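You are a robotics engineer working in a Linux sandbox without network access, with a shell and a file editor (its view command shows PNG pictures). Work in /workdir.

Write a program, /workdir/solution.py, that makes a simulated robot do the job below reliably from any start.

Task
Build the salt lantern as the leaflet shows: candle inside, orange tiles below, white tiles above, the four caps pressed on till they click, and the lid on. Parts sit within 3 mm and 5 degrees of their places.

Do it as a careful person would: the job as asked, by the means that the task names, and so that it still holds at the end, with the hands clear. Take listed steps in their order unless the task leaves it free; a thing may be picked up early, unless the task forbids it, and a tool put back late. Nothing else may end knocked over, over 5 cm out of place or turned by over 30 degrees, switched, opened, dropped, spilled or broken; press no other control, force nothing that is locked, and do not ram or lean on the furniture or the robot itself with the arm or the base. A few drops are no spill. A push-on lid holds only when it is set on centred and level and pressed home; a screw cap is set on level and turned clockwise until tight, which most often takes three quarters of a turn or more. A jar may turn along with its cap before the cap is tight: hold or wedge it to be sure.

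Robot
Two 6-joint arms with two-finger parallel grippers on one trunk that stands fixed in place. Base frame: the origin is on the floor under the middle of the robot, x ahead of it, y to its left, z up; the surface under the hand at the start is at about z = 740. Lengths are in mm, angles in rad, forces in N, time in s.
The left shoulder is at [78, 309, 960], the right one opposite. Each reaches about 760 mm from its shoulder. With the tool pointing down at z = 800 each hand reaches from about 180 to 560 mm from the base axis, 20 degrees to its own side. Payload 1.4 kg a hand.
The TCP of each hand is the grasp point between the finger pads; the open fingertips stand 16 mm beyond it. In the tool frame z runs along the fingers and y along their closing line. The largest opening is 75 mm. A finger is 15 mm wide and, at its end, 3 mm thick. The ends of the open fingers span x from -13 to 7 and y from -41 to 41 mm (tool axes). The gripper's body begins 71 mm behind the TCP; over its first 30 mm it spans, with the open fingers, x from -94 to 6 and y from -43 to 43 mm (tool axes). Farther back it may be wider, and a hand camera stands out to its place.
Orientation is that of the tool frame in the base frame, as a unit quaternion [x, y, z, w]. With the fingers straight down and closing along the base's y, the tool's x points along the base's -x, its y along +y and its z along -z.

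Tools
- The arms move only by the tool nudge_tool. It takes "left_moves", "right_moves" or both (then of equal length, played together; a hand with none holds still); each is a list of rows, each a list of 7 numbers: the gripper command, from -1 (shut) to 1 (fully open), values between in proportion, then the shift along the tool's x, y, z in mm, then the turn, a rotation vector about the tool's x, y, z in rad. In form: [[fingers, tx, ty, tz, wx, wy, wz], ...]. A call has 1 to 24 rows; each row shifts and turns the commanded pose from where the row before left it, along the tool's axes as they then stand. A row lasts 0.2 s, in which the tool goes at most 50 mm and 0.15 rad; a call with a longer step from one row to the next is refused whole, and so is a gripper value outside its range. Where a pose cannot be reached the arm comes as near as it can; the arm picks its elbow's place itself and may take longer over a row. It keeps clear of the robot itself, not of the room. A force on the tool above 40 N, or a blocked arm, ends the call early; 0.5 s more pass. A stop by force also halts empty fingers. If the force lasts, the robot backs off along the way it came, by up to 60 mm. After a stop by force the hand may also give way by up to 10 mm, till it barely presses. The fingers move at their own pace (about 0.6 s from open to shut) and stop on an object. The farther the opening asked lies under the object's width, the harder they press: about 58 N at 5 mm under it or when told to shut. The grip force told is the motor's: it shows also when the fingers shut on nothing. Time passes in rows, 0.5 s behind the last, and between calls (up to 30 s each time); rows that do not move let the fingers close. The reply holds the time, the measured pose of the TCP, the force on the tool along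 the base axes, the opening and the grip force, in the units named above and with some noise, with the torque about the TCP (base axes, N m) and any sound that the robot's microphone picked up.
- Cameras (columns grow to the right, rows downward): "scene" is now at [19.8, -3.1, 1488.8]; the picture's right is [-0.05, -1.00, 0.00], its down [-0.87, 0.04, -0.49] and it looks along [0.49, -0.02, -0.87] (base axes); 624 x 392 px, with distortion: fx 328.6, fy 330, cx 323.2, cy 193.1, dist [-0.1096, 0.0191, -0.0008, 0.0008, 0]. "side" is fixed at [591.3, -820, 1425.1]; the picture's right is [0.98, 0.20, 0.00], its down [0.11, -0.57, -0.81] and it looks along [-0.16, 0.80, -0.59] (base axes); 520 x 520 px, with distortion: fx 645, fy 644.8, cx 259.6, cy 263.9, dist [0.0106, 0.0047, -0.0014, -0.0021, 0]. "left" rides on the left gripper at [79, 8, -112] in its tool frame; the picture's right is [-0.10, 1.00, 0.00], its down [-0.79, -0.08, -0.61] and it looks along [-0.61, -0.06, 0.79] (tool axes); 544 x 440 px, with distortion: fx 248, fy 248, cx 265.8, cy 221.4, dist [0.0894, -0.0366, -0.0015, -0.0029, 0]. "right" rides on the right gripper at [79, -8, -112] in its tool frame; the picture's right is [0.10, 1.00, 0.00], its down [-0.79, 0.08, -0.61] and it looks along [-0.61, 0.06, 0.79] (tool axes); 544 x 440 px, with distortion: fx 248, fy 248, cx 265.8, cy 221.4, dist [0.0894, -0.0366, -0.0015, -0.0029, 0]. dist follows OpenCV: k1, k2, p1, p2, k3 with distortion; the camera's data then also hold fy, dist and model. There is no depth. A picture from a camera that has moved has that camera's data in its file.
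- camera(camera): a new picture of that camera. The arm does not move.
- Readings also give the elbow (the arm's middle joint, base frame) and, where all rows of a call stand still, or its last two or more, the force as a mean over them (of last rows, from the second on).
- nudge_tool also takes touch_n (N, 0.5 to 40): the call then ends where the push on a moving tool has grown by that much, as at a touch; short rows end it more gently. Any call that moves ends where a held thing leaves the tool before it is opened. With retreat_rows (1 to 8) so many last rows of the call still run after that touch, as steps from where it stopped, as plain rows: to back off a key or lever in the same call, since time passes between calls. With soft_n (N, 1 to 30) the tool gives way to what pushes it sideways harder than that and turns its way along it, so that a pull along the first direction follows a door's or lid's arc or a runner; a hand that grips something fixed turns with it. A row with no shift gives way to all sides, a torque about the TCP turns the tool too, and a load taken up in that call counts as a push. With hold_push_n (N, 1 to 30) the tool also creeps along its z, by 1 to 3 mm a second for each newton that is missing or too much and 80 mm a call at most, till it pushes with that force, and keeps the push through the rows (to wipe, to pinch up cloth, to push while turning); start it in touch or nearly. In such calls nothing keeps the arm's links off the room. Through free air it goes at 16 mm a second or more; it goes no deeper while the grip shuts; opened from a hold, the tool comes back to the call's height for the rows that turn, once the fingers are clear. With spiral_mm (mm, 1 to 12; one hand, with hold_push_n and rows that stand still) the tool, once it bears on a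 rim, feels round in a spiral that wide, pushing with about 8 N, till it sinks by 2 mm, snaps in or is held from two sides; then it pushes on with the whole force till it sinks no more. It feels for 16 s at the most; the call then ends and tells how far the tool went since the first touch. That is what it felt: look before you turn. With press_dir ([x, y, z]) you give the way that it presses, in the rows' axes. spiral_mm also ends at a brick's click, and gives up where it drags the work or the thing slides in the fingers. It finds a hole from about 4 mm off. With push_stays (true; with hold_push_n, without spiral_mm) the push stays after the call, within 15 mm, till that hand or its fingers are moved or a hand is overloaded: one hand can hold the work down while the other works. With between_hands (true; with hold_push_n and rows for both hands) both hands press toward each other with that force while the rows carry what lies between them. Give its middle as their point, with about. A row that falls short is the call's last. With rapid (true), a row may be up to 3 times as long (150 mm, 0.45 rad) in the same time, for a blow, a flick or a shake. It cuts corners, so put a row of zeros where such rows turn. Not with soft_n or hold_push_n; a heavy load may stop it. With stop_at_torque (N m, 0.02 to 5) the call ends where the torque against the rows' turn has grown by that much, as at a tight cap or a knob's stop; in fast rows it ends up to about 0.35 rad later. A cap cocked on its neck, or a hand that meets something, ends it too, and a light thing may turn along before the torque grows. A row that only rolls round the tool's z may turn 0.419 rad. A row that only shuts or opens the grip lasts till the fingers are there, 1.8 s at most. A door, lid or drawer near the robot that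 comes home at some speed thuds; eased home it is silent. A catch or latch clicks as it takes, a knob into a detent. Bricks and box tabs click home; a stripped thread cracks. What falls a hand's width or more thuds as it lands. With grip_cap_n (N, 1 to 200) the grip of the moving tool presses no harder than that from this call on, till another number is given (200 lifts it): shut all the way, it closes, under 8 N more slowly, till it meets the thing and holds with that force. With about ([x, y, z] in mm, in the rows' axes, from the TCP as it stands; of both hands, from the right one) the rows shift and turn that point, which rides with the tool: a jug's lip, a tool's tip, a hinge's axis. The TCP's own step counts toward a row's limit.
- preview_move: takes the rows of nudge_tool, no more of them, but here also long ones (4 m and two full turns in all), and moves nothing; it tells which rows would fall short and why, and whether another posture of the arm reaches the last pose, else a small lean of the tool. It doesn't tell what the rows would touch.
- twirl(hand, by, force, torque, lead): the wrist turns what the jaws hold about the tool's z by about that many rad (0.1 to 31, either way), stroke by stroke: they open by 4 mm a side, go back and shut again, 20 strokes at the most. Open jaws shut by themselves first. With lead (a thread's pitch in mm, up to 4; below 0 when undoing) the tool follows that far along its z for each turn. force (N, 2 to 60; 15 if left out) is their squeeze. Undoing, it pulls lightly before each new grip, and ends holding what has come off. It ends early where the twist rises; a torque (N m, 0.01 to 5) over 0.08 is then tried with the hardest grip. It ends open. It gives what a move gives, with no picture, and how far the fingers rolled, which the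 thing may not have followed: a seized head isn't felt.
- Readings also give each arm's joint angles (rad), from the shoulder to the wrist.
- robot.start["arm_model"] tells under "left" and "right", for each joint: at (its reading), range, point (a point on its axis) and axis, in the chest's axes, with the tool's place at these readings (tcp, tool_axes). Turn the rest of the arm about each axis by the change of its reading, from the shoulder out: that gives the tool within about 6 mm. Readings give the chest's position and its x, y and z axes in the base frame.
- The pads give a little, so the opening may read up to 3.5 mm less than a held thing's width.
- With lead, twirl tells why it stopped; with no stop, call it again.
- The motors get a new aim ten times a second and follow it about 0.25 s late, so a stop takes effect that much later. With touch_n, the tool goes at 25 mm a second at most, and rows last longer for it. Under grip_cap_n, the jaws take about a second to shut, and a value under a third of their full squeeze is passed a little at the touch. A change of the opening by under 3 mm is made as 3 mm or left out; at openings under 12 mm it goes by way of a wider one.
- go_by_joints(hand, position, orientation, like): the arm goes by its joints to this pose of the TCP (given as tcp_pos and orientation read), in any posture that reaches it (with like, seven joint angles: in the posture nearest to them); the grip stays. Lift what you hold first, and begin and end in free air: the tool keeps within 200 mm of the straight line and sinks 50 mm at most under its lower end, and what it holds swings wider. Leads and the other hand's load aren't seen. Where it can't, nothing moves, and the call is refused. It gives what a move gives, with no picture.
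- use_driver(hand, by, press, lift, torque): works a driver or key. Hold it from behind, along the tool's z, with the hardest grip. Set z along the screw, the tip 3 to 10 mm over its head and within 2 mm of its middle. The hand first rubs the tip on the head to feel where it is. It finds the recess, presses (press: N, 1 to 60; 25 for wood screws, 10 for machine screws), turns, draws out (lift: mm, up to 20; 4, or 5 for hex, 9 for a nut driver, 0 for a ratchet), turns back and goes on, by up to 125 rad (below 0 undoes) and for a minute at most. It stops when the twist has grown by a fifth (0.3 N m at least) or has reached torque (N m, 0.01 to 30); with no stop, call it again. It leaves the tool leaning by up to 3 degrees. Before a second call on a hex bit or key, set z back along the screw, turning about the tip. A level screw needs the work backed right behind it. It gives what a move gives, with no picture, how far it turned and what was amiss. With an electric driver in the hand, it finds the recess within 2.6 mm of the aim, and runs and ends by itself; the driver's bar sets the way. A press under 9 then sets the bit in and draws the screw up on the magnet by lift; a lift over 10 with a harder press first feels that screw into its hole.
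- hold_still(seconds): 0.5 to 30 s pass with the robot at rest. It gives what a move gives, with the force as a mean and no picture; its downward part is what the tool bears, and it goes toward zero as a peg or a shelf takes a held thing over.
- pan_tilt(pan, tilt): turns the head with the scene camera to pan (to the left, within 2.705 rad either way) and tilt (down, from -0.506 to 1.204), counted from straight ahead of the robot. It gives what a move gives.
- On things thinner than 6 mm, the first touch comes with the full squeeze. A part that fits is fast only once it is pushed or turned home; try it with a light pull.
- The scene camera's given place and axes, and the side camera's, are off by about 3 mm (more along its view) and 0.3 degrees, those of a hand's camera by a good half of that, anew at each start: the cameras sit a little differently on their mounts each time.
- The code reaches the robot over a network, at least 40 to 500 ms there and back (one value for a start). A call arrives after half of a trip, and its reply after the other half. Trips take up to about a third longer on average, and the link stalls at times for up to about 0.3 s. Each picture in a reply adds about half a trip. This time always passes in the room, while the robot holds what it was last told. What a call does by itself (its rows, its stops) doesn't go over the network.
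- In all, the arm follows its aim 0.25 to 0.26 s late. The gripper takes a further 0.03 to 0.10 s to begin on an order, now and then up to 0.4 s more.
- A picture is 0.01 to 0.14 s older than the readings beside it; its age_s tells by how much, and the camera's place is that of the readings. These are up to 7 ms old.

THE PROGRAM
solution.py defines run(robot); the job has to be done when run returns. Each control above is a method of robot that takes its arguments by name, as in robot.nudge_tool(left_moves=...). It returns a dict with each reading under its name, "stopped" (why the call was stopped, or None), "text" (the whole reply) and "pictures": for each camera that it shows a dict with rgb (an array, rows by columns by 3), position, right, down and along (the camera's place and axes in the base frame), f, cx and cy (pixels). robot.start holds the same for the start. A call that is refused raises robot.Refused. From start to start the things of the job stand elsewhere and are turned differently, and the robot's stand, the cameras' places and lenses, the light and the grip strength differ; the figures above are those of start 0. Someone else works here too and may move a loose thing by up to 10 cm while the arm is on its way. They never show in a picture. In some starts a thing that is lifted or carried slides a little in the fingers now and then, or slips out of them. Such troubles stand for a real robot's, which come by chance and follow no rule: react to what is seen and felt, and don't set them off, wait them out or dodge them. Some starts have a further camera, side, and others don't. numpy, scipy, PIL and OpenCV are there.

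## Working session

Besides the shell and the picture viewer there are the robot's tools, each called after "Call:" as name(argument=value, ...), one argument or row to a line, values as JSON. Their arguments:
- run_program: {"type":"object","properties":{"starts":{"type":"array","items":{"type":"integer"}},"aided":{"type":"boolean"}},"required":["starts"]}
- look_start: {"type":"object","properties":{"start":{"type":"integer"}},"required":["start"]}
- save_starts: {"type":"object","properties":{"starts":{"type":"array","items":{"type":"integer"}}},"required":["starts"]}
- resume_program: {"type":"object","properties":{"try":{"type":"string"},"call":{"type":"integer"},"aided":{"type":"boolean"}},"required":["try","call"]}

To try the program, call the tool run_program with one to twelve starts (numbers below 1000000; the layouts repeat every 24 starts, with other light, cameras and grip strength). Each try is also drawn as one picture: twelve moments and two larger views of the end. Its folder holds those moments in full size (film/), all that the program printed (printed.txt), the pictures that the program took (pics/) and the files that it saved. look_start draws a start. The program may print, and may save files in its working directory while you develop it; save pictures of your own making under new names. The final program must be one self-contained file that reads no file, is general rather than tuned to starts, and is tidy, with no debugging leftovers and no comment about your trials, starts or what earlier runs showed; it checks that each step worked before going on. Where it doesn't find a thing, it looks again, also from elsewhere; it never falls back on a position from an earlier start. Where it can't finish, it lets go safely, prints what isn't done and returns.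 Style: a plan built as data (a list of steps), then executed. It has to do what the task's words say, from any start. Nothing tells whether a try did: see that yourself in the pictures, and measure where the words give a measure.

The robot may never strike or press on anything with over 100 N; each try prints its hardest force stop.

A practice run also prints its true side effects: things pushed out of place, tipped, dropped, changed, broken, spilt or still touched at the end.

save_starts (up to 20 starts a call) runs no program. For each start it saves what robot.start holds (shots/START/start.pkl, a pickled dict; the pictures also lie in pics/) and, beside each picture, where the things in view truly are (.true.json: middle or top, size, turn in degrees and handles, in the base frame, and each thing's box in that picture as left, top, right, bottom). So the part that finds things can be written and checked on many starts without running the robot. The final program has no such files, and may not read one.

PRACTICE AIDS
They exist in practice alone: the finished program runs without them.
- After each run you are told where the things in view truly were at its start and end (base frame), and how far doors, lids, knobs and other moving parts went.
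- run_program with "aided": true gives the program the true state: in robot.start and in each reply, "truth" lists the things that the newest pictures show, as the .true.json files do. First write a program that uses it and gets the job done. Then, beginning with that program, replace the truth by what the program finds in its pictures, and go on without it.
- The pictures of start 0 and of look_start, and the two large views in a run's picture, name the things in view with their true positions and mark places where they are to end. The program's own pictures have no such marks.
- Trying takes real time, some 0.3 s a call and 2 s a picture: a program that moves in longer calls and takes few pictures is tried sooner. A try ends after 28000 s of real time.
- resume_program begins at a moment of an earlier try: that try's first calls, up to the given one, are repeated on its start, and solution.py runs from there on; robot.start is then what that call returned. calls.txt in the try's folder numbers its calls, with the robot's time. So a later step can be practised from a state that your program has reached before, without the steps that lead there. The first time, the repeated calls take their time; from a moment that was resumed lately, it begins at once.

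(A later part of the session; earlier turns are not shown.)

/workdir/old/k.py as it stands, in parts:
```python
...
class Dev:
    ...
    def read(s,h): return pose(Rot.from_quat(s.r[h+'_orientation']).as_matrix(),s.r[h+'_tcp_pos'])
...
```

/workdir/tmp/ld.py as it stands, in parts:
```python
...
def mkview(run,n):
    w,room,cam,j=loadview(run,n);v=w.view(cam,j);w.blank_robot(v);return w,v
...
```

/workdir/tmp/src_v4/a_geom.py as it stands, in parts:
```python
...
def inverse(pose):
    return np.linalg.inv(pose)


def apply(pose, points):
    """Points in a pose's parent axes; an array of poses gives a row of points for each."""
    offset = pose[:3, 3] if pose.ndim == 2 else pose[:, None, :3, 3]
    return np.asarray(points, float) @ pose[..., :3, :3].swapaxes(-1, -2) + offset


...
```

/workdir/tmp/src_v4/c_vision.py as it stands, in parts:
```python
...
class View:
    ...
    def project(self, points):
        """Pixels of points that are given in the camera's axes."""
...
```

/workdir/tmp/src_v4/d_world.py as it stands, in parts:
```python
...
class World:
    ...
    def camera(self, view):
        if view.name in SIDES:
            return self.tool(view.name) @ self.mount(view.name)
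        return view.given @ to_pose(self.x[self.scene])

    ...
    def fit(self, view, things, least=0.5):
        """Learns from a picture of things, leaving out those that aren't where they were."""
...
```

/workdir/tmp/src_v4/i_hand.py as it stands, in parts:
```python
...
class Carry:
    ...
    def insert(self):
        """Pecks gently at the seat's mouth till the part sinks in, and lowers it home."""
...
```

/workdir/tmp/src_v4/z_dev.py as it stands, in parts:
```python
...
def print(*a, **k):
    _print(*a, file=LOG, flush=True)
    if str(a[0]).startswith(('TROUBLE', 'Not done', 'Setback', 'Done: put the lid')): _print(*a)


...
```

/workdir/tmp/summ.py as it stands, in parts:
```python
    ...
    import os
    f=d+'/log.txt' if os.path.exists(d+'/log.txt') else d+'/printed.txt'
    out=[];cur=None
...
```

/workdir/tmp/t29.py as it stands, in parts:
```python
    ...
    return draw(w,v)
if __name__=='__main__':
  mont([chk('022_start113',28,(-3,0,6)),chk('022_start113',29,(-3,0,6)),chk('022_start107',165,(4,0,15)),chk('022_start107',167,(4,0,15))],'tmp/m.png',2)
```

View /workdir/runs/023_start112/film.png

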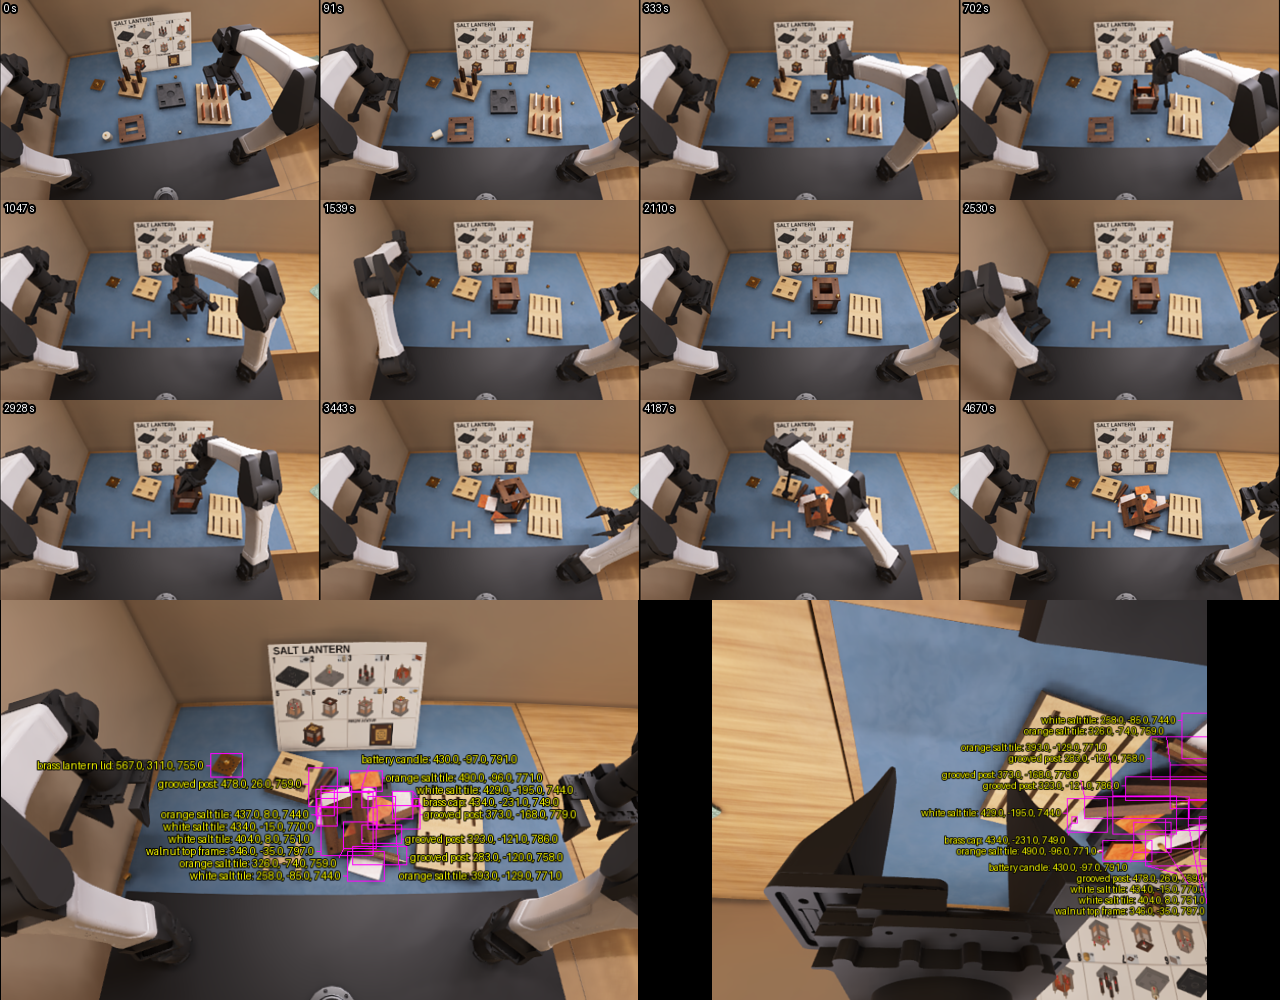

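```bash
cd /workdir && for f in runs/*/log.txt; do awk -v f=$f '/^== take/{k=$3" "$4} /left the tool/{print f, k}' $f; done; ls runs | wc -l; sed -n 503,552p runs/023_start112/log.txt | cut -c1-220
```

```text
runs/015_start6/log.txt orange tile
runs/019_start102/log.txt orange tile
runs/019_start102/log.txt orange tile
runs/019_start102/log.txt orange tile
runs/022_start113/log.txt orange tile
runs/022_start113/log.txt orange tile
runs/022_start113/log.txt orange tile
56
== take cap [541.6 -161.4 748.2] right tilt 10 head 30 w18 cost 7.1 pinch [0.0 0.0 3.9] -> [371.4 -156.5 891.8] tilt 10 head 43 move 17 t=854
    v134 right ok [-1.01 -2.93 -0.55] fra0.27
      cap steady fit 0.71/34 (2.6:1.1 s2.7) d[0.2 -0.0 0.0 0.0 0.0 0.0] 
    c460 creep err [0.5 1.4 -0.4]  F [-3.0 -1.0 1.1] 
    v135 right ok [ 0.89 -1.85  1.12] 
      cap steady fit 0.73/46 (3.8:1.6 s0.9) d[-0.0 0.0 -0.0 -0.0 -0.0 -0.1] 
    c462 creep err [-0.2 -0.9 -2.0]  F [2.1 0.3 0.8] 
    c463 creep err [0.3 -0.2 -2.3]  F [0.8 0.0 2.1] 
    c464 creep err [0.0 0.3 0.6]  F [2.0 1.3 0.0] 
    v136 right ok [-0.65  0.7  -0.49] 
      cap steady fit 0.78/46 (4.0:1.2 s1.5) d[0.0 -0.0 -0.0 -0.0 0.0 -0.0] 
    c466 grip 0 -> 16.8, tool moved [0.3 0.1 1.3]
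    v137 right ok [0.24 0.05 0.32] 
      cap(held) steady fit 0.75/27 (2.4:0.9 s2.0) d[-0.4 -0.1 0.3 -0.2 -0.4 -1.1] 
    c468 creep err [-0.6 -0.1 0.0] miss [-169.6 -0.2 -127.9 0.6 -0.1 -15.1] F [-2.7 -0.6 -0.5] 
    v138 right ok [-1.61  0.1  -0.37] fra0.51
      cap(held) steady fit 1.00/27 (3.2:0.0 s0.7) d[-0.1 -0.1 -0.1 -0.1 0.0 0.0] 
   DROP at [543.4 -158.4 833.8]
    c472 grip 36 -> 37.0, tool moved [-0.1 0.3 1.6]
    c473 grip 0 -> 0.0, tool moved [0.4 0.3 1.0]
   give_up at call 473 dropped on purpose
    c474 grip 0 -> 0.0, tool moved [0.0 0.0 0.0]
    c475 grip 0 -> 0.0, tool moved [0.0 0.0 0.0]
    c476 grip 0 -> 0.0, tool moved [0.0 0.0 0.0]
    c477 grip 36 -> 36.1, tool moved [-0.1 0.1 -0.1]
    c478 creep err [0.1 0.2 -1.6]  F [2.2 0.7 0.1] 
Setback: dropped on purpose.
## state at call 479 cap
    v139 scene ok  
   suspects v139 cap ['[563.7 113.5 769.0]', '[539.9 48.2 768.8]']
    v140 left ok [1.3  4.18 0.72] lid0.21
    v141 left ok [0.82 1.92 0.19] lid0.49
    v142 left ok [-0.5   1.37  0.37] whi0.48
   EXAMINE cap [563.7 113.5 769.0] v140..142 seats 0 -> None
    v143 left ok [ 0.65  1.95 -0.18] 
    v144 left ok [ 0.71  0.62 -0.12] 
    v145 right ok [ 2.27 -2.56  0.03] lid0.53
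   EXAMINE cap [539.9 48.2 768.8] v143..145 seats 0 -> None
    v146 right ok [-0.3   1.6   1.77] 
   suspects v146 cap ['[524.3 -160.3 740.0]', '[372.4 -159.1 889.5]']
    v147 right ok [ 1.33 -2.88  2.1 ] 
    v148 right ok [0.15 0.83 2.94] ora0.57
    v149 right ok [-0.04  1.03  1.03] 
   EXAMINE cap [524.3 -160.3 740.0] v147..149 seats 0 -> None
    v150 left ok [ 0.69 -1.31 -3.04] 
    v151 left ok [-0.19 -1.59 -1.48] pos0.59
    v152 right ok [ 0.03 -0.09  1.59] 
   EXAMINE cap [372.4 -159.1 889.5] v150..152 seats 0 -> None
    v153 right ok [ 0.15 -0.9   1.29] 
   suspects v153 cap ['[525.7 -165.7 740.0]']
```

```bash
cd /workdir && cat src/b_shapes.py; cat tmp/sh.py tmp/t30.py tmp/cl.py tmp/ld.py tmp/lib.py
```

```text
# ---------------------------------------------------------------- shapes

SOCKET, SOCKET_FLOOR, RECESS_FLOOR, BASE_TOP = 47.0, 15.0, 19.5, 27.0
POST_LENGTH, PIN_TOP, PIN = 117.0, 138.0, 49.0
TILE_HEIGHT, FRAME_HEIGHT, PLUG_HEIGHT, STAND_HEIGHT = 52.0, 11.0, 6.0, 14.0
FRAME_SEAT = SOCKET_FLOOR + POST_LENGTH
FRAME_TOP = FRAME_SEAT + FRAME_HEIGHT


def rectangle(a, b, x=0.0, y=0.0):
    return np.array(CORNERS) * [a, b] + [x, y]


def circle(radius, x=0.0, y=0.0, count=24):
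    angles = np.arange(count) * 2 * np.pi / count
    radius *= 1 + (np.pi / count) ** 2 / 3
    return np.c_[x + radius * np.cos(angles), y + radius * np.sin(angles)]


def ring(outline, z):
    points = np.c_[outline, np.full(len(outline), z)]
    return np.stack([points, np.roll(points, -1, 0)], 1)


def uprights(outline, low, high):
    return np.array([[(x, y, low), (x, y, high)] for x, y in outline], float)


def prism(outline, low, high):
    return [ring(outline, low), ring(outline, high), uprights(outline, low, high)]


def box(a, b, low, high, x=0.0, y=0.0):
    return (x - a, y - b, low), (x + a, y + b, high)


def four_ways(a, b, low, high, x, y):
    """A box and its three copies, a quarter turn apart."""
    return [box(a, b, low, high, x, y), box(b, a, low, high, -y, x),
            box(a, b, low, high, -x, -y), box(b, a, low, high, y, -x)]


class Shape:
    """A part in its own axes, with the origin in the middle of its foot.

    edges are what a camera sees of it; boxes and rods (x, y, radius, low, high) are
    what it hides; bulk is the boxes that a hand keeps clear of.
    """

    def __init__(self, colour, edges, boxes=(), rods=(), bulk=None, mass=0.0):
        self.colour, self.mass = colour, mass
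        self.edges = np.concatenate([np.zeros((0, 2, 3)), *edges])
        self.boxes = np.array(boxes, float).reshape(-1, 2, 3)
        self.rods = np.array(rods, float).reshape(-1, 5)
        if bulk is None:
            bulk = list(boxes) + [box(r, r, low, high, x, y) for x, y, r, low, high in rods]
        self.bulk = np.array(bulk, float)
        self.low, self.high = self.bulk[:, 0].min(0), self.bulk[:, 1].max(0)
        self.centre = (self.low + self.high) / 2
        self.skin = np.concatenate([box_points(*corners, 11) for corners in self.bulk])
        self.spheres = np.c_[self.skin, np.zeros(len(self.skin))]

    def faces(self):
        """Points all over the part, and for each the outward normal times its share of the area."""
        gap, patches = np.linalg.norm(self.high - self.low) / 11, []
        for (low, high), axis, end in itertools.product(self.boxes, range(3), (0, 1)):
            counts = np.where(np.arange(3) == axis, 1, np.ceil((high - low) / gap).clip(2)).astype(int)
            parts = (np.indices(counts).reshape(3, -1).T + 0.5) / counts
            parts[:, axis] = end
            area = np.delete(high - low, axis).prod() / len(parts) * (2 * end - 1)
            patches += [(low + part * (high - low), np.eye(3)[axis] * area) for part in parts]
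        for (x, y, radius, low, high), (a, b) in itertools.product(self.rods, circle(1, count=12)):
            count = int((high - low) / gap) + 1
            patches += [((x + a * radius, y + b * radius, z), np.array([a, b, 0]) * np.pi * radius * (high - low) / 6 / count)
                        for z in low + (np.arange(count) + 0.5) / count * (high - low)]
            patches += [((x + 0.7 * a * radius, y + 0.7 * b * radius, z), (0, 0, sign * np.pi * radius ** 2 / 12))
                        for z, sign in ((low, -1), (high, 1))]
        return tuple(np.array(column) for column in zip(*patches))

    def edges_from(self, eye):
        """The fixed edges and the outlines that the rods show to an eye."""
        edges = [self.edges]
        for x, y, radius, low, high in self.rods[self.rods[:, 4] - self.rods[:, 3] > 7]:
            away = eye[:2] - (x, y)
            angles = (np.arctan2(away[1], away[0]) + np.array([1, -1])
                      * np.arccos(min(1, radius / (np.linalg.norm(away) + 1e-6))))
            sides = np.c_[x + radius * np.cos(angles), y + radius * np.sin(angles)]
            edges.append(uprights(sides, low + 1, high - 1))
        return np.concatenate(edges)

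    def depth(self, eye, rays, skin=0.15):
        """How far each unit ray from the eye runs before it enters the part."""
        slope = 1 / np.where(abs(rays) < 1e-9, 1e-9, rays)
        a = (self.boxes[:, None, 0] + skin - eye) * slope
        b = (self.boxes[:, None, 1] - skin - eye) * slope
        enter, leave = list(np.minimum(a, b).max(2)), list(np.maximum(a, b).min(2))
        for x, y, radius, low, high in self.rods:
            away = eye[:2] - (x, y)
            flat, along = (rays[:, :2] ** 2).sum(1) + 1e-12, rays[:, :2] @ away
            root = np.sqrt(np.maximum(along ** 2 - flat * (away @ away - (radius - 2 * skin) ** 2), 0))
            a, b = (low + skin - eye[2]) * slope[:, 2], (high - skin - eye[2]) * slope[:, 2]
            enter.append(np.maximum((-along - root) / flat, np.minimum(a, b)))
            leave.append(np.minimum((-along + root) / flat, np.maximum(a, b)))
        enter, leave = np.array(enter), np.array(leave)
        return np.where((enter < leave) & (leave > 0), enter, np.inf).min(0, initial=np.inf)


def box_points(low, high, gap):
    """Points on the faces of a box."""
    axes = [np.linspace(a, b, int(np.ceil((b - a) / gap)) + 1) for a, b in zip(low, high)]
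    points = np.stack(np.meshgrid(*axes), -1).reshape(-1, 3)
    return points[((points == low) | (points == high)).any(1)]


def base_shape():
    sockets = [rectangle(11.55, 11.55, a * SOCKET, b * SOCKET) for a, b in CORNERS]
    edges = prism(rectangle(69.9, 69.9), 0, BASE_TOP) + [ring(circle(20), BASE_TOP)]
    edges += [ring(circle(20), RECESS_FLOOR)] + [ring(socket, BASE_TOP) for socket in sockets]
    boxes = [box(69.9, 69.9, 0, SOCKET_FLOOR)] + four_ways(5.675, 69.9, 0, BASE_TOP, 64.225, 0)
    boxes += four_ways(24.95, 35.45, 0, BASE_TOP, 44.95, 0) + four_ways(3, 3, 0, BASE_TOP, 17.3, 17.3)
    return Shape("slate", edges, boxes, bulk=[box(70, 70, 0, BASE_TOP)])


def post_shape():
    w, g, d = 10.85, 4.5, 6.0
    outline = [(-w, -w), (w, -w), (w, -g), (d, -g), (d, g), (w, g),
               (w, w), (g, w), (g, d), (-g, d), (-g, w), (-w, w)]
    boxes = [((x0, y0, 0), (x1, y1, POST_LENGTH)) for x0, y0, x1, y1
             in ((-w, -w, d, d), (-w, -w, w, -g), (-w, -w, -g, w), (g, g, w, w))]
    return Shape("walnut", prism(outline, 0, POST_LENGTH) + [ring(circle(2.2, -2, -2, 8), PIN_TOP)],
                 boxes, [(-2, -2, 3, POST_LENGTH, PIN_TOP)],
                 [box(11, 11, 0, POST_LENGTH), box(3, 3, POST_LENGTH, PIN_TOP, -2, -2)], mass=0.04)


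def frame_shape():
    edges = prism(rectangle(63, 63), 0, FRAME_HEIGHT) + prism(rectangle(30, 30), 0, FRAME_HEIGHT)[:2]
    edges += [ring(circle(4.1, a * PIN, b * PIN, 12), FRAME_HEIGHT) for a, b in CORNERS]
    return Shape("walnut", edges, four_ways(16.5, 63, 0, FRAME_HEIGHT, 46.5, 0), mass=0.09)


def lid_shape():
    dots = [ring(circle(2.62, x, y, 8), 9.45) for x, y in circle(22.46, count=12)]
    return Shape("brass", [ring(rectangle(34.9, 34.9), 8.9), ring(circle(8.35), 30)] + dots,
                 [box(34.9, 34.9, PLUG_HEIGHT, 8.9), box(29, 29, 0, PLUG_HEIGHT)],
                 [(0, 0, 9.85, 18.5, 29.8)], mass=0.2)


def block_shape(colour, a, b, height, mass=0.0):
    return Shape(colour, prism(rectangle(a, b), 0, height), [box(a, b, 0, height)], mass=mass)


SHAPES = {
    "plate": Shape("black", [], [box(125, 435, 797, 853, 45)]),
    "base": base_shape(),
    "holder": block_shape("wood", 65, 65, 28.9),
    "rack": block_shape("wood", 114.9, 84.9, 25),
    "stand": Shape("wood", [], [box(48, 48, 0, STAND_HEIGHT - 0.5)]),
    "post": post_shape(),
    "orange tile": block_shape("orange", 39.9, 3.7, TILE_HEIGHT, 0.07),
    "white tile": block_shape("white", 39.9, 3.7, TILE_HEIGHT, 0.07),
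    "frame": frame_shape(),
    "lid": lid_shape(),
    "candle": Shape("white", [ring(circle(19), 0), ring(circle(19), 43.4)],
                    rods=[(0, 0, 19, 0, 43.4), (0, 0, 3.8, 43.4, 52.5), (0, 0, 2.6, 52.5, 60.5)],
                    bulk=[box(19, 19, 0, 44), box(4, 4, 44, 62)], mass=0.04),
    "cap": Shape("brass", [ring(circle(9, count=16), 0), ring(circle(9, count=16), 11.9),
                           ring(circle(4, count=12), 17)],
                 rods=[(0, 0, 9, 0, 11.9), (0, 0, 6.5, 11.9, 14.5), (0, 0, 4, 14.5, 17)],
                 bulk=[box(9, 9, 0, 17)], mass=0.03),
}

FULL_OPENING = 75.0
# A finger in slices along the tool's z: z, near x, far x, thickness.
FINGER = np.array([(16.5, 6.5, 3, 2.7), (14, 6.7, -7.5, 3.1), (4.6, 7, -17.5, 4.6), (-12.7, 7.7, -30, 7.3),
                   (-34, 7.9, -52, 16.3), (-45, 8, -72, 21), (-51, 8, -93, 23.5), (-71, 10, -94, 25)])
FINGER_OUTLINE = np.array([(7.8, 21, -45.6), (7.7, 7.3, -12.75), (6.6, 2.75, 16.65), (5.9, 0.05, 16.5),
                           (-7.5, 0.25, 13.9), (-17.5, 0.7, 4.6), (-37, 1.15, -23.1)])
PALM = (-94, -50, -101), (10, 50, -71)
FOREARM_SPHERES = np.array([(t * FOREARM[0], 0, t * FOREARM[1], 55) for t in np.linspace(0, 1, 5)])
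SIGHT_LINE = np.linspace((0, 0, 12, 0), (79, 0, -112, 0), 16)
# The robot's plate, mast and shoulders, with the margin that it keeps to them.
ROBOT_BODY = np.array([box(124, 458, 700, 858, 44), box(70, 300, 850, 1500, -7),
                       box(66, 66, 850, 1045, 60, 300), box(66, 66, 850, 1045, 60, -300)], float)


def fingers_shape(width):
    """The outline that a hand's camera sees of its own fingers."""
    outline = FINGER_OUTLINE + [0, width / 2, 0]
    edges = np.stack([outline[:-1], outline[1:]], 1)
    return Shape("slate", [edges, edges * [1, -1, 1]], [PALM])


def finger_slices(width):
    """Corner points of each slice of each finger, in the tool's axes."""
    return np.array([[[(x, sign * (width / 2 + y), z) for x in (near, far) for y in (0, thick)]
                      for z, near, far, thick in FINGER] for sign in (1, -1)])


@functools.lru_cache(None)
def hand_spheres(side, width):
    """The hand as spheres (x, y, z, radius) in the tool's axes."""
    points = [box_points(*PALM, 13)]
    for z in (16.5, 14, 9, 3, -4, -12, -21, -31, -39, -46, -51, -61):
        near, far, thick = (np.interp(-z, -FINGER[:, 0], FINGER[:, i]) for i in (1, 2, 3))
        points += [[(x, sign * (width / 2 + y), z)] for sign in (1, -1) for y in (0, thick)
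                   for x in np.linspace(far, near, int((near - far) / 9) + 2)]
    points.append([(x, y, z) for x, z in ((10, -60), (10, -66), (10, -77), (10, -90))
                   for y in np.linspace(-40, 40, 13)])
    points = np.concatenate(points)
    camera = np.array([86, 8 * SIDES[side], -121])
    bar = [(*(camera + t * ((-10, 0, -135) - camera)), 7) for t in np.linspace(0.2, 1, 8)]
    wrist = [(-44, 0, z, 42) for z in (-120, -160, -200)]
    return np.r_[np.c_[points, np.zeros(len(points))], [(*camera, 18)], bar, wrist]
import sys,glob
from mont import mont
fs=[]
for a in sys.argv[1:]:
    if '_' in a: run=a
    else: fs+=glob.glob('/workdir/runs/%s/v%03d_*.jpg'%(run.replace('_','_start'),int(a)))
mont(fs,'/workdir/tmp/m.png',3 if len(fs)>4 else 2)
from cl import *
import re
def ex(run,kinds=None):
  for l in open('runs/%s/log.txt'%run):
    m=re.match(r'   EXAMINE (.*?) \[(.*?)\] v(\d+)\.\.(\d+) seats 0',l)
    if not m: continue
    kind,pt=m[1],np.array(m[2].split(),float);cl=[clue(run,n,kind) for n in range(int(m[3]),int(m[4])+1)]
    w=copy.deepcopy(cl[-1].world);r=identify(w,cl,kind,pt,[])
    print(l.strip()[:170]);print('        now',r and (apply(w.pose(r),r.shape.centre),round(lean_of(w.pose(r))/DEG),w.pose(r)[:3,2]))
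for r in sys.argv[1:]: ex(r)
from ld import *
import functools
def asrig(w,room,pal):
    if isinstance(room,list): room={o.owner:o for o in room}
    r=Rig.__new__(Rig);r.world=w;r.room=room;r.palette=pal;r.unease=0;return r
@functools.cache
def palette(run):
    pal=Palette();room=loadview(run,3)[1]
    for n in range(1,8):
        _,_,cam,j=loadview(run,n);w=loadview(run,max(n,2))[0];v=w.view(cam,j);w.blank_robot(v)
        if n>1: w.fit(v,w.things)
        pal.study(asrig(w,room,pal),v)
    return pal
def clue(run,n,kind,forget=None):
    w,room,cam,j=loadview(run,n);v=w.view(cam,j);w.blank_robot(v)
    if forget: forget(w)
    w.fit(v,[t for t in w.things if not t.hand])
    return Clue(asrig(w,room,palette(run)),v,kind)
def pair(c):
    im=(255*(c.view.rgb[...,::-1]/255.)**.75).astype(np.uint8);e=c.evidence
    ev=np.dstack([(-e).clip(0)*110,e.clip(0)*255,e.clip(0)*255]).astype(np.uint8)
    return cv2.resize(np.hstack([im,ev]),(1088,440 if im.shape[1]==544 else 342))
from lib import *
from PIL import Image
def loadview(run,n):
    f=glob.glob('/workdir/runs/%s/w%03d_*.pkl'%(run,n))[0];cam=f[:-4].split('_')[-1]
    w,room=pickle.load(open(f,'rb'))
    ps=sorted([p for p in glob.glob('/workdir/runs/%s/pics/*.png'%run) if not p.split('/')[-1].startswith('000')],key=lambda p:int(p.split('/')[-1].split('_')[0]))
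    p=ps[n-1];assert cam in p,(p,cam)
    j=json.load(open(p[:-4]+'.json'));j['rgb']=np.array(Image.open(p).convert('RGB'))
    return w,room,cam,j
def mkview(run,n):
    w,room,cam,j=loadview(run,n);v=w.view(cam,j);w.blank_robot(v);return w,v
def truth(run,n): return json.load(open('/workdir/runs/%s/t%03d.json'%(run,n)))
def crop(w,v,t,sc,half=70,ov=True):
    c=v.project(apply(inverse(w.camera(v))@w.pose(t),t.shape.centre))*sc
    im=draw(w,v,sc) if ov else cv2.resize((255*(v.rgb[...,::-1]/255.)**.75).astype(np.uint8),None,fx=sc,fy=sc,interpolation=cv2.INTER_CUBIC)
    return cv2.getRectSubPix(im,(int(2*half*sc),int(1.4*half*sc)),tuple(map(float,c)))
import sys,pickle,time,json,glob
sys.path.insert(0,'/workdir/tmp')
import types
sol=types.ModuleType('sol');sys.modules['sol']=sol
exec(compile(''.join(open(f).read() for f in sorted(glob.glob('/workdir/src/[a-y]_*.py'))),'sol','exec'),sol.__dict__)
globals().update({k:v for k,v in sol.__dict__.items() if not k.startswith('__')})
from mont import mont
np.set_printoptions(precision=2,suppress=True,linewidth=190)
def rpose(r,h):
    T=shift(*r[h+'_tcp_pos']);T[:3,:3]=Rotation.from_quat(r[h+'_orientation']).as_matrix();return T
def sense(w,r):
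    for h in SIDES: w.arms[h].q=joint_angles(h,rpose(r,h));w.arms[h].width=r[h+'_gripper_width']
def newworld(S):
    w=World();sense(w,S)
    for h in SIDES: w.arms[h].given_mount=inverse(rpose(S,h))@View(h,S['pictures'][h]).given
    return w
def draw(w,v,sc=1,label=''):
    im=cv2.resize((255*(v.rgb[...,::-1]/255.)**.75).astype(np.uint8),None,fx=sc,fy=sc,interpolation=cv2.INTER_CUBIC)
    for c in cv2.findContours(cv2.resize(v.clear,None,fx=sc,fy=sc,interpolation=0),cv2.RETR_LIST,cv2.CHAIN_APPROX_NONE)[0]: cv2.polylines(im,[c],True,(255,0,255),1)
    if w.things:
        s=w.samples(v,w.things)
        if len(s.owner):
            o,c=v.nearest_edges(s.pixels,s.normals,2)
            for u,a,b,sh in zip(s.pixels,o,c,s.sharp):
                x,y=np.round((u+.5)*sc-.5).astype(int);im[y,x]=(255,255,0) if not sh else (0,255,0) if abs(a)<.8 and b>.15 else (0,0,255)
    cv2.putText(im,label,(4,14),0,0.5,(0,255,255),1)
    return im
sol.DEV=types.SimpleNamespace();import builtins;builtins.DEVNS=sol.__dict__
def loadrig(f):
    st,extra,calls,n=pickle.load(open(f,'rb'));r=Rig.__new__(Rig);r.__dict__.update(st);return r,extra
```

```bash
cd /workdir && for f in runs/0{1[1-9],2[0-3]}*/log.txt; do awk -v f=$f '/^== take/{k=$3" "$4; n++} /^(Setback|TROUBLE)/{s=s" | "k": "$0} END{print f, n, substr(s,1,260)}' $f; done | sed 's/runs\///; s/\/log.txt//; s/Setback: //g'
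```

```text
015_start11 19  | cap [177.5: TROUBLE cap call 493 the cap isn't where it was
015_start2 18  | orange tile: TROUBLE orange tile call 228 no orange tile is within reach
015_start3 18  | cap [242.8: TROUBLE cap call 488 no cap is within reach
015_start5 1  | candle [385.0: TROUBLE candle call 113 the candle didn't go in | candle [385.0: TROUBLE end
015_start6 11  | orange tile: TROUBLE orange tile call 261 the right arm fell short: stopped in row 4 (right hand): the held thin | white tile: TROUBLE white tile call 334 the white tile sticks 4 mm above its seat | white tile: TROUBLE end
015_start7 19  | lid [421.3: TROUBLE lid call 551 the lid isn't where it was
015_start8 10  | white tile: TROUBLE white tile call 368 the white tile sticks 9 mm above its seat | white tile: TROUBLE end
015_start9 13  | white tile: TROUBLE white tile call 401 the white tile sticks 4 mm above its seat | white tile: TROUBLE end
016_start11 19 
016_start2 19 
017_start0 2  | candle [576.8: dropped on purpose. | candle [576.8: the left arm fell short: out of reach. | candle [576.8: the left arm fell short: stopped in row 12 (left hand): the arm was blocked; the commanded pose is now the measured one. |
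017_start1 15  | post [535.4: dropped on purpose. | orange tile: the orange tile didn't go in. | orange tile: the orange tile didn't go in. | orange tile: the orange tile didn't go in. | orange tile: the orange tile didn't go in.
017_start4 21  | orange tile: dropped on purpose. | white tile: dropped on purpose. | frame [392.6: dropped on purpose.
017_start5 19  | post [463.0: dropped on purpose. | post [530.2: no free way for the right hand. | post [453.6: no free way for the right hand. | post [453.6: no free way for the right hand. | post [530.2: no free way for the rig
019_start102 21  | candle [640.8: the candle didn't go in. | orange tile: the right arm fell short: stopped in row 7 (right hand): the held thing left the tool; the commanded pose is now the measured one.
019_start104 23  | candle [489.5: the candle isn't where it was. | cap [326.9: the left arm fell short: out of reach. | cap [327.0: the right arm fell short: out of reach. | cap [327.0: the left arm fell short: out of reach. | cap [327.0: S
019_start106 19  | cap [207.2: the left arm fell short: out of reach. | cap [207.2: the left arm fell short: out of reach. | cap [207.2: TROUBLE end numpy.linalg.LinAlgError: SVD did not converge
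019_start107 19 
021_start104 19 
021_start105 19 
021_start106 19 
022_start102 19 
022_start107 20  | cap [267.3: the cap isn't where it was. | cap [517.1: the cap isn't where it was. | cap [647.5: the cap isn't where it was. | cap [660.0: the cap isn't where it was. | cap [609.9: the cap didn't click. | cap [176
022_start112 1  | candle [245.4: dropped on purpose. | candle [245.4: no candle can be taken where it is. | candle [245.4: no candle can be taken where it is. | candle [245.4: no candle can be taken where it is. | candle [245.4: n
022_start113 12  | post [514.1: dropped on purpose. | orange tile: the right arm fell short: stopped in row 17 (right hand): the held thing left the tool; the commanded pose is now the measured one. | orange tile: the right hand doesn't get to its p
023_start107 21  | cap [267.4: the cap isn't where it was.
023_start112 30  | candle [245.5: dropped on purpose. | cap [541.6: dropped on purpose. | cap [541.6: a cap is nowhere to be seen. | cap [399.9: dropped on purpose. | cap [214.6: the left hand doesn't get to its place. | cap [465.0
023_start113 24  | candle [532.4: the candle isn't where it was. | post [513.8: dropped on purpose. | orange tile: dropped on purpose. | frame [254.3: dropped on purpose. | cap [579.1: the right hand doesn't get to its place.
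```

```bash
cd /workdir && cat > tmp/t31.py <<'E'
from cl import *
# crops around a point for views
def crops(run,ns,pt,half=26,sc=5):
    out=[]
    for n in ns:
        w,v=mkview(run,n);w.fit(v,[t for t in w.things if not t.hand])
        c=v.project(apply(inverse(w.camera(v)),np.array(pt,float)))
        im=cv2.getRectSubPix((255*(v.rgb[...,::-1]/255.)**.75).astype(np.uint8),(2*half,2*half),tuple(map(float,c)))
        im=cv2.resize(im,None,fx=sc,fy=sc,interpolation=cv2.INTER_CUBIC);cv2.putText(im,str(n),(4,14),0,.5,(0,255,255),1);out.append(im)
    return np.hstack(out)
if __name__=='__main__':
    r='023_start112'
    rows=[crops(r,[147,148,149,194,195,196],(524,-160,748)),crops(r,[269,270,271,269,270,271],(465,-410,748)),crops(r,[313,314,315,324,325,326],(307,-87,748))]
    cv2.imwrite('tmp/m.png',np.vstack(rows))
E
cd tmp && python3 -B -c "
import os;os.chdir('/workdir');import sys;sys.path.insert(0,'tmp');exec(open('tmp/t31.py').read())"
```

```text
(no output)
```

View /workdir/tmp/m.png

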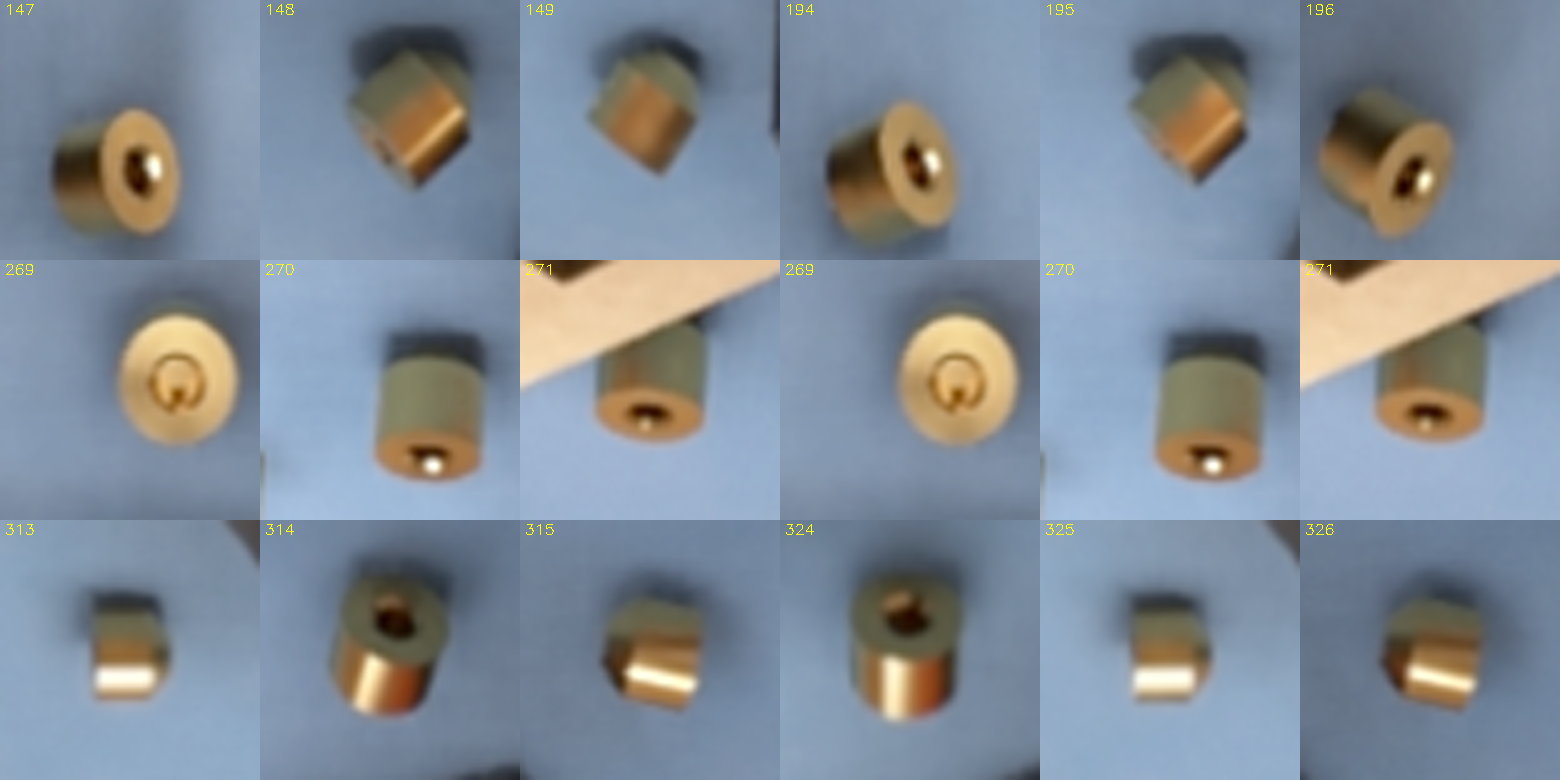

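```bash
cd /workdir && for f in runs/018*/printed.txt; do awk -v f=$f '/^== take/{k=$3" "$4; n++} /^(Setback|TROUBLE)/{s=s" | "k": "$0} END{print f, n, substr(s,1,360)}' $f; done | sed 's/runs\///; s/\/printed.txt//; s/Setback: //g'; ls runs/018_start100 | head -5;  sed -n 893,939p runs/023_start112/log.txt | cut -c1-200;  sed -n 1107,1153p runs/023_start112/log.txt | cut -c1-200
```

```text
== take cap [465.0 -410.1 748.5] right tilt 25 head -16 w18 cost 4.9 pinch [-0.0 -0.0 4.4] -> [375.3 -59.9 891.6] tilt 25 head 103 move 22 t=2023
    v300 right ok [1.37 1.82 0.91] 
      cap MOVED fit 0.75/40 (3.3:1.3 s1.8) d[-3.5 5.1 0.0 0.0 -0.0 0.2] TRUE [12.3 16.0 -0.5] tilt 180/0.0 was 0.8:3.7
    c943 creep err [0.5 1.6 -0.6]  F [-1.3 0.0 0.5] 
    v301 right ok [ 0.09 -0.59  0.61] 
      cap LOST fit 0.43/25 (1.2:2.0 s0.8) d[0.0 0.0 0.0 -0.0 -0.0 -0.0] TRUE [12.3 15.9 -0.5] tilt 180/0.0 was 1.2:2.0
    c945 grip 0 -> 16.8, tool moved [0.3 -0.5 0.4]
    v302 right ok [-0.35  0.45 -0.16] 
      cap(held) LOST fit 0.34/11 (0.5:1.1 s1.6) d[0.0 -0.0 0.0 -0.0 -0.0 -0.0] TRUE [13.5 15.8 0.7] tilt 180/0.0 was 0.5:1.1
    c947 creep err [-0.9 1.5 -3.6] miss [-338.6 -99.2 -131.5 -0.1 0.3 -118.9] F [0.5 0.1 -0.6] 
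    v303 right ok [-0.14  0.55 -0.37] 
      cap(held) MOVED fit 0.87/21 (2.5:0.4 s2.4) d[2.5 0.7 -1.1 -2.8 7.6 1.5] TRUE [9.8 15.9 0.9] tilt 179/8.3 was 0.9:1.9
    v304 right ok [ 0.76 -1.43 -0.72] cap0.22
      cap(held) steady fit 0.70/21 (2.0:0.9 s0.7) d[0.3 0.1 -0.1 -0.0 -0.4 0.2] TRUE [7.2 4.8 0.6] tilt 173/0.4
    c953 creep err [-0.8 1.9 -3.2] miss [1.8 0.8 10.7 -0.3 0.2 -0.1] F [0.7 1.2 -1.3] 
    v305 right ok [-0.56  0.74 -0.48] cap0.12
      cap(held) steady fit 0.92/21 (2.6:0.2 s0.6) d[0.2 0.1 -0.1 0.1 -0.2 -0.1] TRUE [7.8 4.5 0.3] tilt 173/0.1
    c955 creep err [-1.1 2.2 -3.6] miss [2.1 1.1 10.3 -0.4 0.2 0.0] F [-0.1 1.1 -1.1] 
    c956 creep err [0.8 1.3 -1.1] miss [1.3 -0.9 12.9 -0.4 -0.1 0.1] F [0.1 0.3 -0.2] 
    c957 creep err [-0.5 0.7 -0.5] miss [0.7 0.5 13.5 -0.0 0.1 0.0] F [-0.9 -0.6 -0.2] 
    c958 creep err [-0.8 -3.1 -5.1] miss [-3.5 0.9 0.3 0.4 0.9 -0.0] F [0.4 -0.3 -0.3] (0, 0, -1.5)
    c959 creep err [-0.8 -1.0 2.5] miss [-1.1 0.8 0.5 0.2 0.3 -0.2] F [0.4 -0.9 1.4] 
    c960 creep err [-1.3 -3.0 -0.2] miss [-3.3 1.4 -1.2 0.4 0.7 -0.2] F [0.0 -0.8 4.6] (0, 0, -6)
    c961 creep err [-1.3 -4.1 -1.2] miss [-4.5 1.2 -2.3 0.3 1.1 -0.4] F [-0.5 -0.6 10.0] (0, 0, -11)
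    c962 creep err [-1.8 -4.1 -2.0] miss [-4.6 1.8 -3.2 0.4 1.3 -0.0] F [0.3 -1.1 14.6] (0, 0, -15)
    c963 creep err [-1.9 -4.7 -3.0] miss [-5.2 2.0 -4.1 0.6 1.3 -0.3] F [-0.5 0.2 17.8] (0, 0, -19)
    c964 creep err [-2.8 -5.2 -4.3] miss [-5.8 2.8 -5.5 0.8 1.6 -0.2] F [-1.0 -0.8 19.8] (0, 0, -23)
    c965 creep err [-4.6 -5.7 -6.9] miss [-6.6 4.8 -8.2 1.2 2.1 -0.2] F [-1.0 -1.0 23.4] (0, 0, -27)
    c966 creep err [-5.7 -7.3 -12.9] miss [-8.5 6.0 -14.2 1.6 2.8 -0.0] F [0.0 -0.2 24.9] (0, 0, -32)
    c967 creep err [-5.7 -7.9 -14.1] miss [-9.2 6.0 -15.4 1.6 3.1 0.2] F [-0.5 -0.4 30.9] (0, 0, -37)
    c968 creep err [-1.8 -2.5 -2.3] miss [-2.9 1.8 -2.4 0.4 0.9 -0.3] F [-0.5 0.0 -0.3] (0, 0, -2)
   give_up at call 968 the cap didn't click
    c969 grip 0 -> 16.8, tool moved [-0.0 0.0 -0.1]
    c970 creep err [0.9 0.4 -1.5] miss [-2.6 1.0 10.9 0.3 1.4 -0.3] F [1.3 -0.2 0.0] 
    v306 right ok [-0.4   0.3  -0.16] cap0.26
      cap(held) MOVED fit 0.82/23 (1.8:0.6 s1.5) d[-1.7 -0.4 3.0 -2.0 8.4 0.1] TRUE [7.7 4.2 0.6] tilt 179/9.9 was 1.0:1.9
    c973 grip 0 -> 16.8, tool moved [0.1 0.2 -0.1]
    c974 creep err [-0.1 -0.0 -1.0] miss [-5.0 2.2 55.8 -1.3 10.0 -0.1] F [2.9 1.8 -0.1] 
    v307 right ok [-0.05 -0.16 -0.23] cap0.23
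      cap(held) steady fit 0.87/22 (1.9:0.3 s0.3) d[0.0 0.0 -0.1 -0.1 0.4 0.0] TRUE [7.3 4.5 -0.4] tilt 179/10.5
    c977 grip 0 -> 16.8, tool moved [-0.1 0.2 -0.2]
    c978 creep err [-1.1 -0.2 -1.0] miss [-4.6 4.2 97.7 -1.3 10.7 0.2] F [3.1 1.4 0.4] 
    v308 right ok [-0.47  0.12 -0.19] cap0.26
      cap(held) steady fit 0.94/22 (2.0:0.2 s0.2) d[0.1 0.0 -0.1 -0.0 0.2 -0.1] TRUE [7.1 4.9 0.3] tilt 179/10.6
   !! None ['heard: thud']
    c981 grip 36 -> 35.8, tool moved [0.2 0.2 -0.3]
Setback: the cap didn't click.
== take cap [306.5 -87.2 748.5] right tilt -5 head 99 w18 cost 16.3 pinch [0.0 0.0 3.6] -> [375.9 -59.6 891.5] tilt -5 head -62 move 29 t=2850
    v395 right ok [ 0.85 -1.33 -1.29] bas0.46
      cap steady fit 0.62/29 (2.2:1.4 s1.7) d[0.5 0.2 0.0 -0.0 0.0 -0.0] TRUE [7.5 9.7 0.5] tilt 90/0.0
    c1232 creep err [0.0 0.8 0.1]  F [-0.4 0.8 1.4] 
    v396 right ok [-0.05 -0.39 -0.53] whi0.56
      cap steady fit 0.56/52 (3.1:3.0 s0.5) d[0.0 0.0 0.0 0.0 0.0 -0.1] TRUE [7.5 9.8 0.5] tilt 90/0.0
    c1234 grip 0 -> 19.6, tool moved [-0.4 -0.4 -0.2]
    v397 right ok [-0.51  0.11  0.01] whi0.52
      cap(held) LOST fit 0.27/30 (1.1:2.9 s1.0) d[0.0 0.0 0.0 -0.0 -0.0 -0.0] TRUE [9.5 9.7 0.5] tilt 90/0.2 was 1.1:2.9
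    c1236 creep err [-1.1 -0.4 -5.0] miss [-31.7 69.8 -133.2 1.5 0.3 161.3] F [1.4 0.9 -1.4] 
    v398 right ok [ 0.51  0.11 -1.11] bas0.42
      cap(held) MOVED fit 0.65/37 (2.3:1.6 s3.3) d[-8.5 -4.9 -11.1 -10.7 19.0 -0.3] TRUE [9.9 3.6 11.8] tilt 89/20.8 was 1.1:2.9
    v399 right ok [ 1.18 -0.39 -0.95] lid0.37
      cap(held) MOVED fit 0.70/32 (2.9:1.3 s1.4) d[-2.4 -1.1 0.3 -4.4 7.3 0.0] TRUE [2.2 13.9 14.0] tilt 75/9.0 was 1.2:2.5
    c1243 creep err [-1.6 1.2 -1.9] miss [1.1 1.6 12.1 -0.2 0.3 0.3] F [-0.2 0.4 -0.2] 
    v400 right ok [ 1.8  -0.8  -0.35] lid0.44
      cap(held) steady fit 0.51/32 (2.2:2.1 s0.4) d[0.0 -0.0 0.1 -0.1 0.1 0.2] TRUE [2.8 12.2 13.6] tilt 69/0.3
    c1245 creep err [-1.3 1.3 -4.1] miss [1.1 1.3 9.8 -0.4 0.3 0.3] F [-0.6 -0.4 -1.8] 
    c1246 creep err [-0.5 0.4 -1.8] miss [0.4 0.6 12.2 -0.0 0.1 0.3] F [-1.0 0.2 -0.4] 
    c1247 creep err [0.2 0.2 -0.8] miss [0.1 -0.2 13.2 -0.2 0.2 0.1] F [0.2 0.8 -0.6] 
    c1248 creep err [0.0 -1.0 -5.6] miss [-1.6 -0.2 -0.3 -0.4 1.2 0.3] F [1.9 0.3 -1.3] (0, 0, -1.5)
    c1249 creep err [0.6 0.2 0.6] miss [0.2 -0.7 -1.4 -0.2 0.1 0.1] F [-1.3 0.2 -0.6] 
    c1250 creep err [1.8 -0.4 -2.9] miss [-0.6 -2.1 -4.0 -0.6 0.5 0.1] F [0.7 0.6 4.9] (0, 0, -6)
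    c1251 creep err [1.7 -0.8 -4.2] miss [-1.0 -2.0 -5.3 -0.6 0.5 0.1] F [0.2 -0.6 8.1] (0, 0, -11)
    c1252 creep err [1.9 -0.7 -5.4] miss [-1.0 -2.2 -6.5 -0.5 0.8 0.0] F [-0.1 -0.1 14.3] (0, 0, -15)
    c1253 creep err [2.6 -1.8 -6.4] miss [-2.3 -3.0 -7.5 -0.7 1.2 0.3] F [0.8 0.3 16.8] (0, 0, -19)
    c1254 creep err [2.6 -2.1 -7.6] miss [-2.6 -3.0 -8.8 -0.6 1.1 0.1] F [-0.6 -0.4 18.7] (0, 0, -23)
    c1255 creep err [2.3 -2.2 -8.6] miss [-2.8 -2.8 -9.8 -0.8 1.5 0.1] F [0.7 -0.4 22.1] (0, 0, -27)
   !! None ['heard: thud']
    c1256 creep err [1.2 -4.6 -16.5] miss [-6.0 -1.8 -17.8 -0.9 2.8 0.7] F [-0.9 0.6 25.9] (0, 0, -32)
   !! None ['heard: thud, thud']
    c1257 creep err [-0.4 -5.6 -21.9] miss [-7.6 0.0 -23.4 -0.4 3.9 0.9] F [-1.8 1.6 29.6] (0, 0, -37)
    c1258 creep err [0.6 -2.4 -8.9] miss [-3.1 -0.8 -9.1 -0.3 1.4 0.3] F [-0.2 -0.3 -1.2] (0, 0, -2)
   give_up at call 1258 the cap didn't click
    c1259 grip 0 -> 4.5, tool moved [-0.1 0.1 -0.1]
    c1260 creep err [1.6 -2.2 -11.6] miss [-6.1 -2.5 -6.0 -0.6 3.3 0.6] F [2.1 1.4 -4.6] 
    v401 right ok [ 1.12 -0.7  -2.3 ] fra0.04 cap0.23
    c1263 grip 0 -> 4.5, tool moved [-0.2 -0.3 -0.2]
    c1264 creep err [1.8 -4.2 -14.8] miss [-18.1 -10.1 5.7 -1.8 7.9 1.1] F [1.1 1.7 -3.5] 
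    v402 right ok [ 0.75 -0.58 -0.1 ] fra0.12 cap0.09 cap0.27
    c1267 grip 0 -> 4.5, tool moved [-0.0 -0.3 0.0]
   !! None ['heard: pop, thud']
    c1268 creep err [-0.8 -2.4 -11.5] miss [-24.7 -12.5 28.4 -1.6 10.6 1.5] F [1.9 1.5 -3.0] 
   !! None ['heard: pop, thud']
    v403 right ok [ 0.4   0.55 -0.21] fra0.16 cap0.25 cap0.29
    c1271 grip 36 -> 36.4, tool moved [-2.2 2.6 7.8]
Setback: the cap didn't click.awk: fatal: cannot open file `runs/018*/printed.txt' for reading: No such file or directory
```

```bash
cd /workdir && ls runs/018_start100 | head -3; ls runs/018_start100 | grep -v -E "^(v|w|t|s)[0-9]" ; python3 - <<'E'
import re,glob,numpy as np
for f in sorted(glob.glob('runs/*/log.txt')):
    out=[];n=0
    for l in open(f):
        if l.startswith('== take'): n+=1
        m=re.match(r'\s+(.*)\(held\) MOVED fit (\S+)/.* d\[(.*?)\]',l)
        if m:
            d=np.array(m[3].split(),float)
            if np.linalg.norm(d[:3])>2.8: out.append('%d:%s %.0f'%(n,m[1][:5],np.linalg.norm(d[:3])))
        if l.startswith('   !!') and 'left the tool' in l: out.append('%d:DROP'%n)
    print(f[5:-8],n,out[:9])
E
```

```text
015_start11 19 []
015_start2 18 ['7:orang 8', '12:white 4']
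015_start3 18 ['11:white 4']
015_start5 1 []
015_start6 11 ['1:candl 4', '1:candl 16', '8:DROP']
015_start7 19 ['3:post 21', '3:post 4']
015_start8 10 ['10:white 5', '10:white 3']
015_start9 13 ['10:white 5']
016_start11 19 []
016_start2 19 ['1:candl 3', '10:white 4']
017_start0 2 []
017_start1 15 []
017_start4 21 []
017_start5 19 ['11:post 8']
019_start102 21 ['1:candl 9', '4:post 3', '8:DROP']
019_start104 23 []
019_start106 19 ['1:candl 16']
019_start107 19 []
021_start104 19 ['1:candl 3']
021_start105 19 ['4:post 5', '10:white 14']
021_start106 19 ['3:post 3', '6:orang 3']
022_start102 19 []
022_start107 20 []
022_start112 1 []
022_start113 12 ['2:post 6', '7:DROP']
023_start107 21 []
023_start112 30 ['22:cap 3', '22:cap 3', '29:cap 15']
023_start113 24 ['2:candl 3', '3:post 46', '17:frame 11', '18:frame 11']
```

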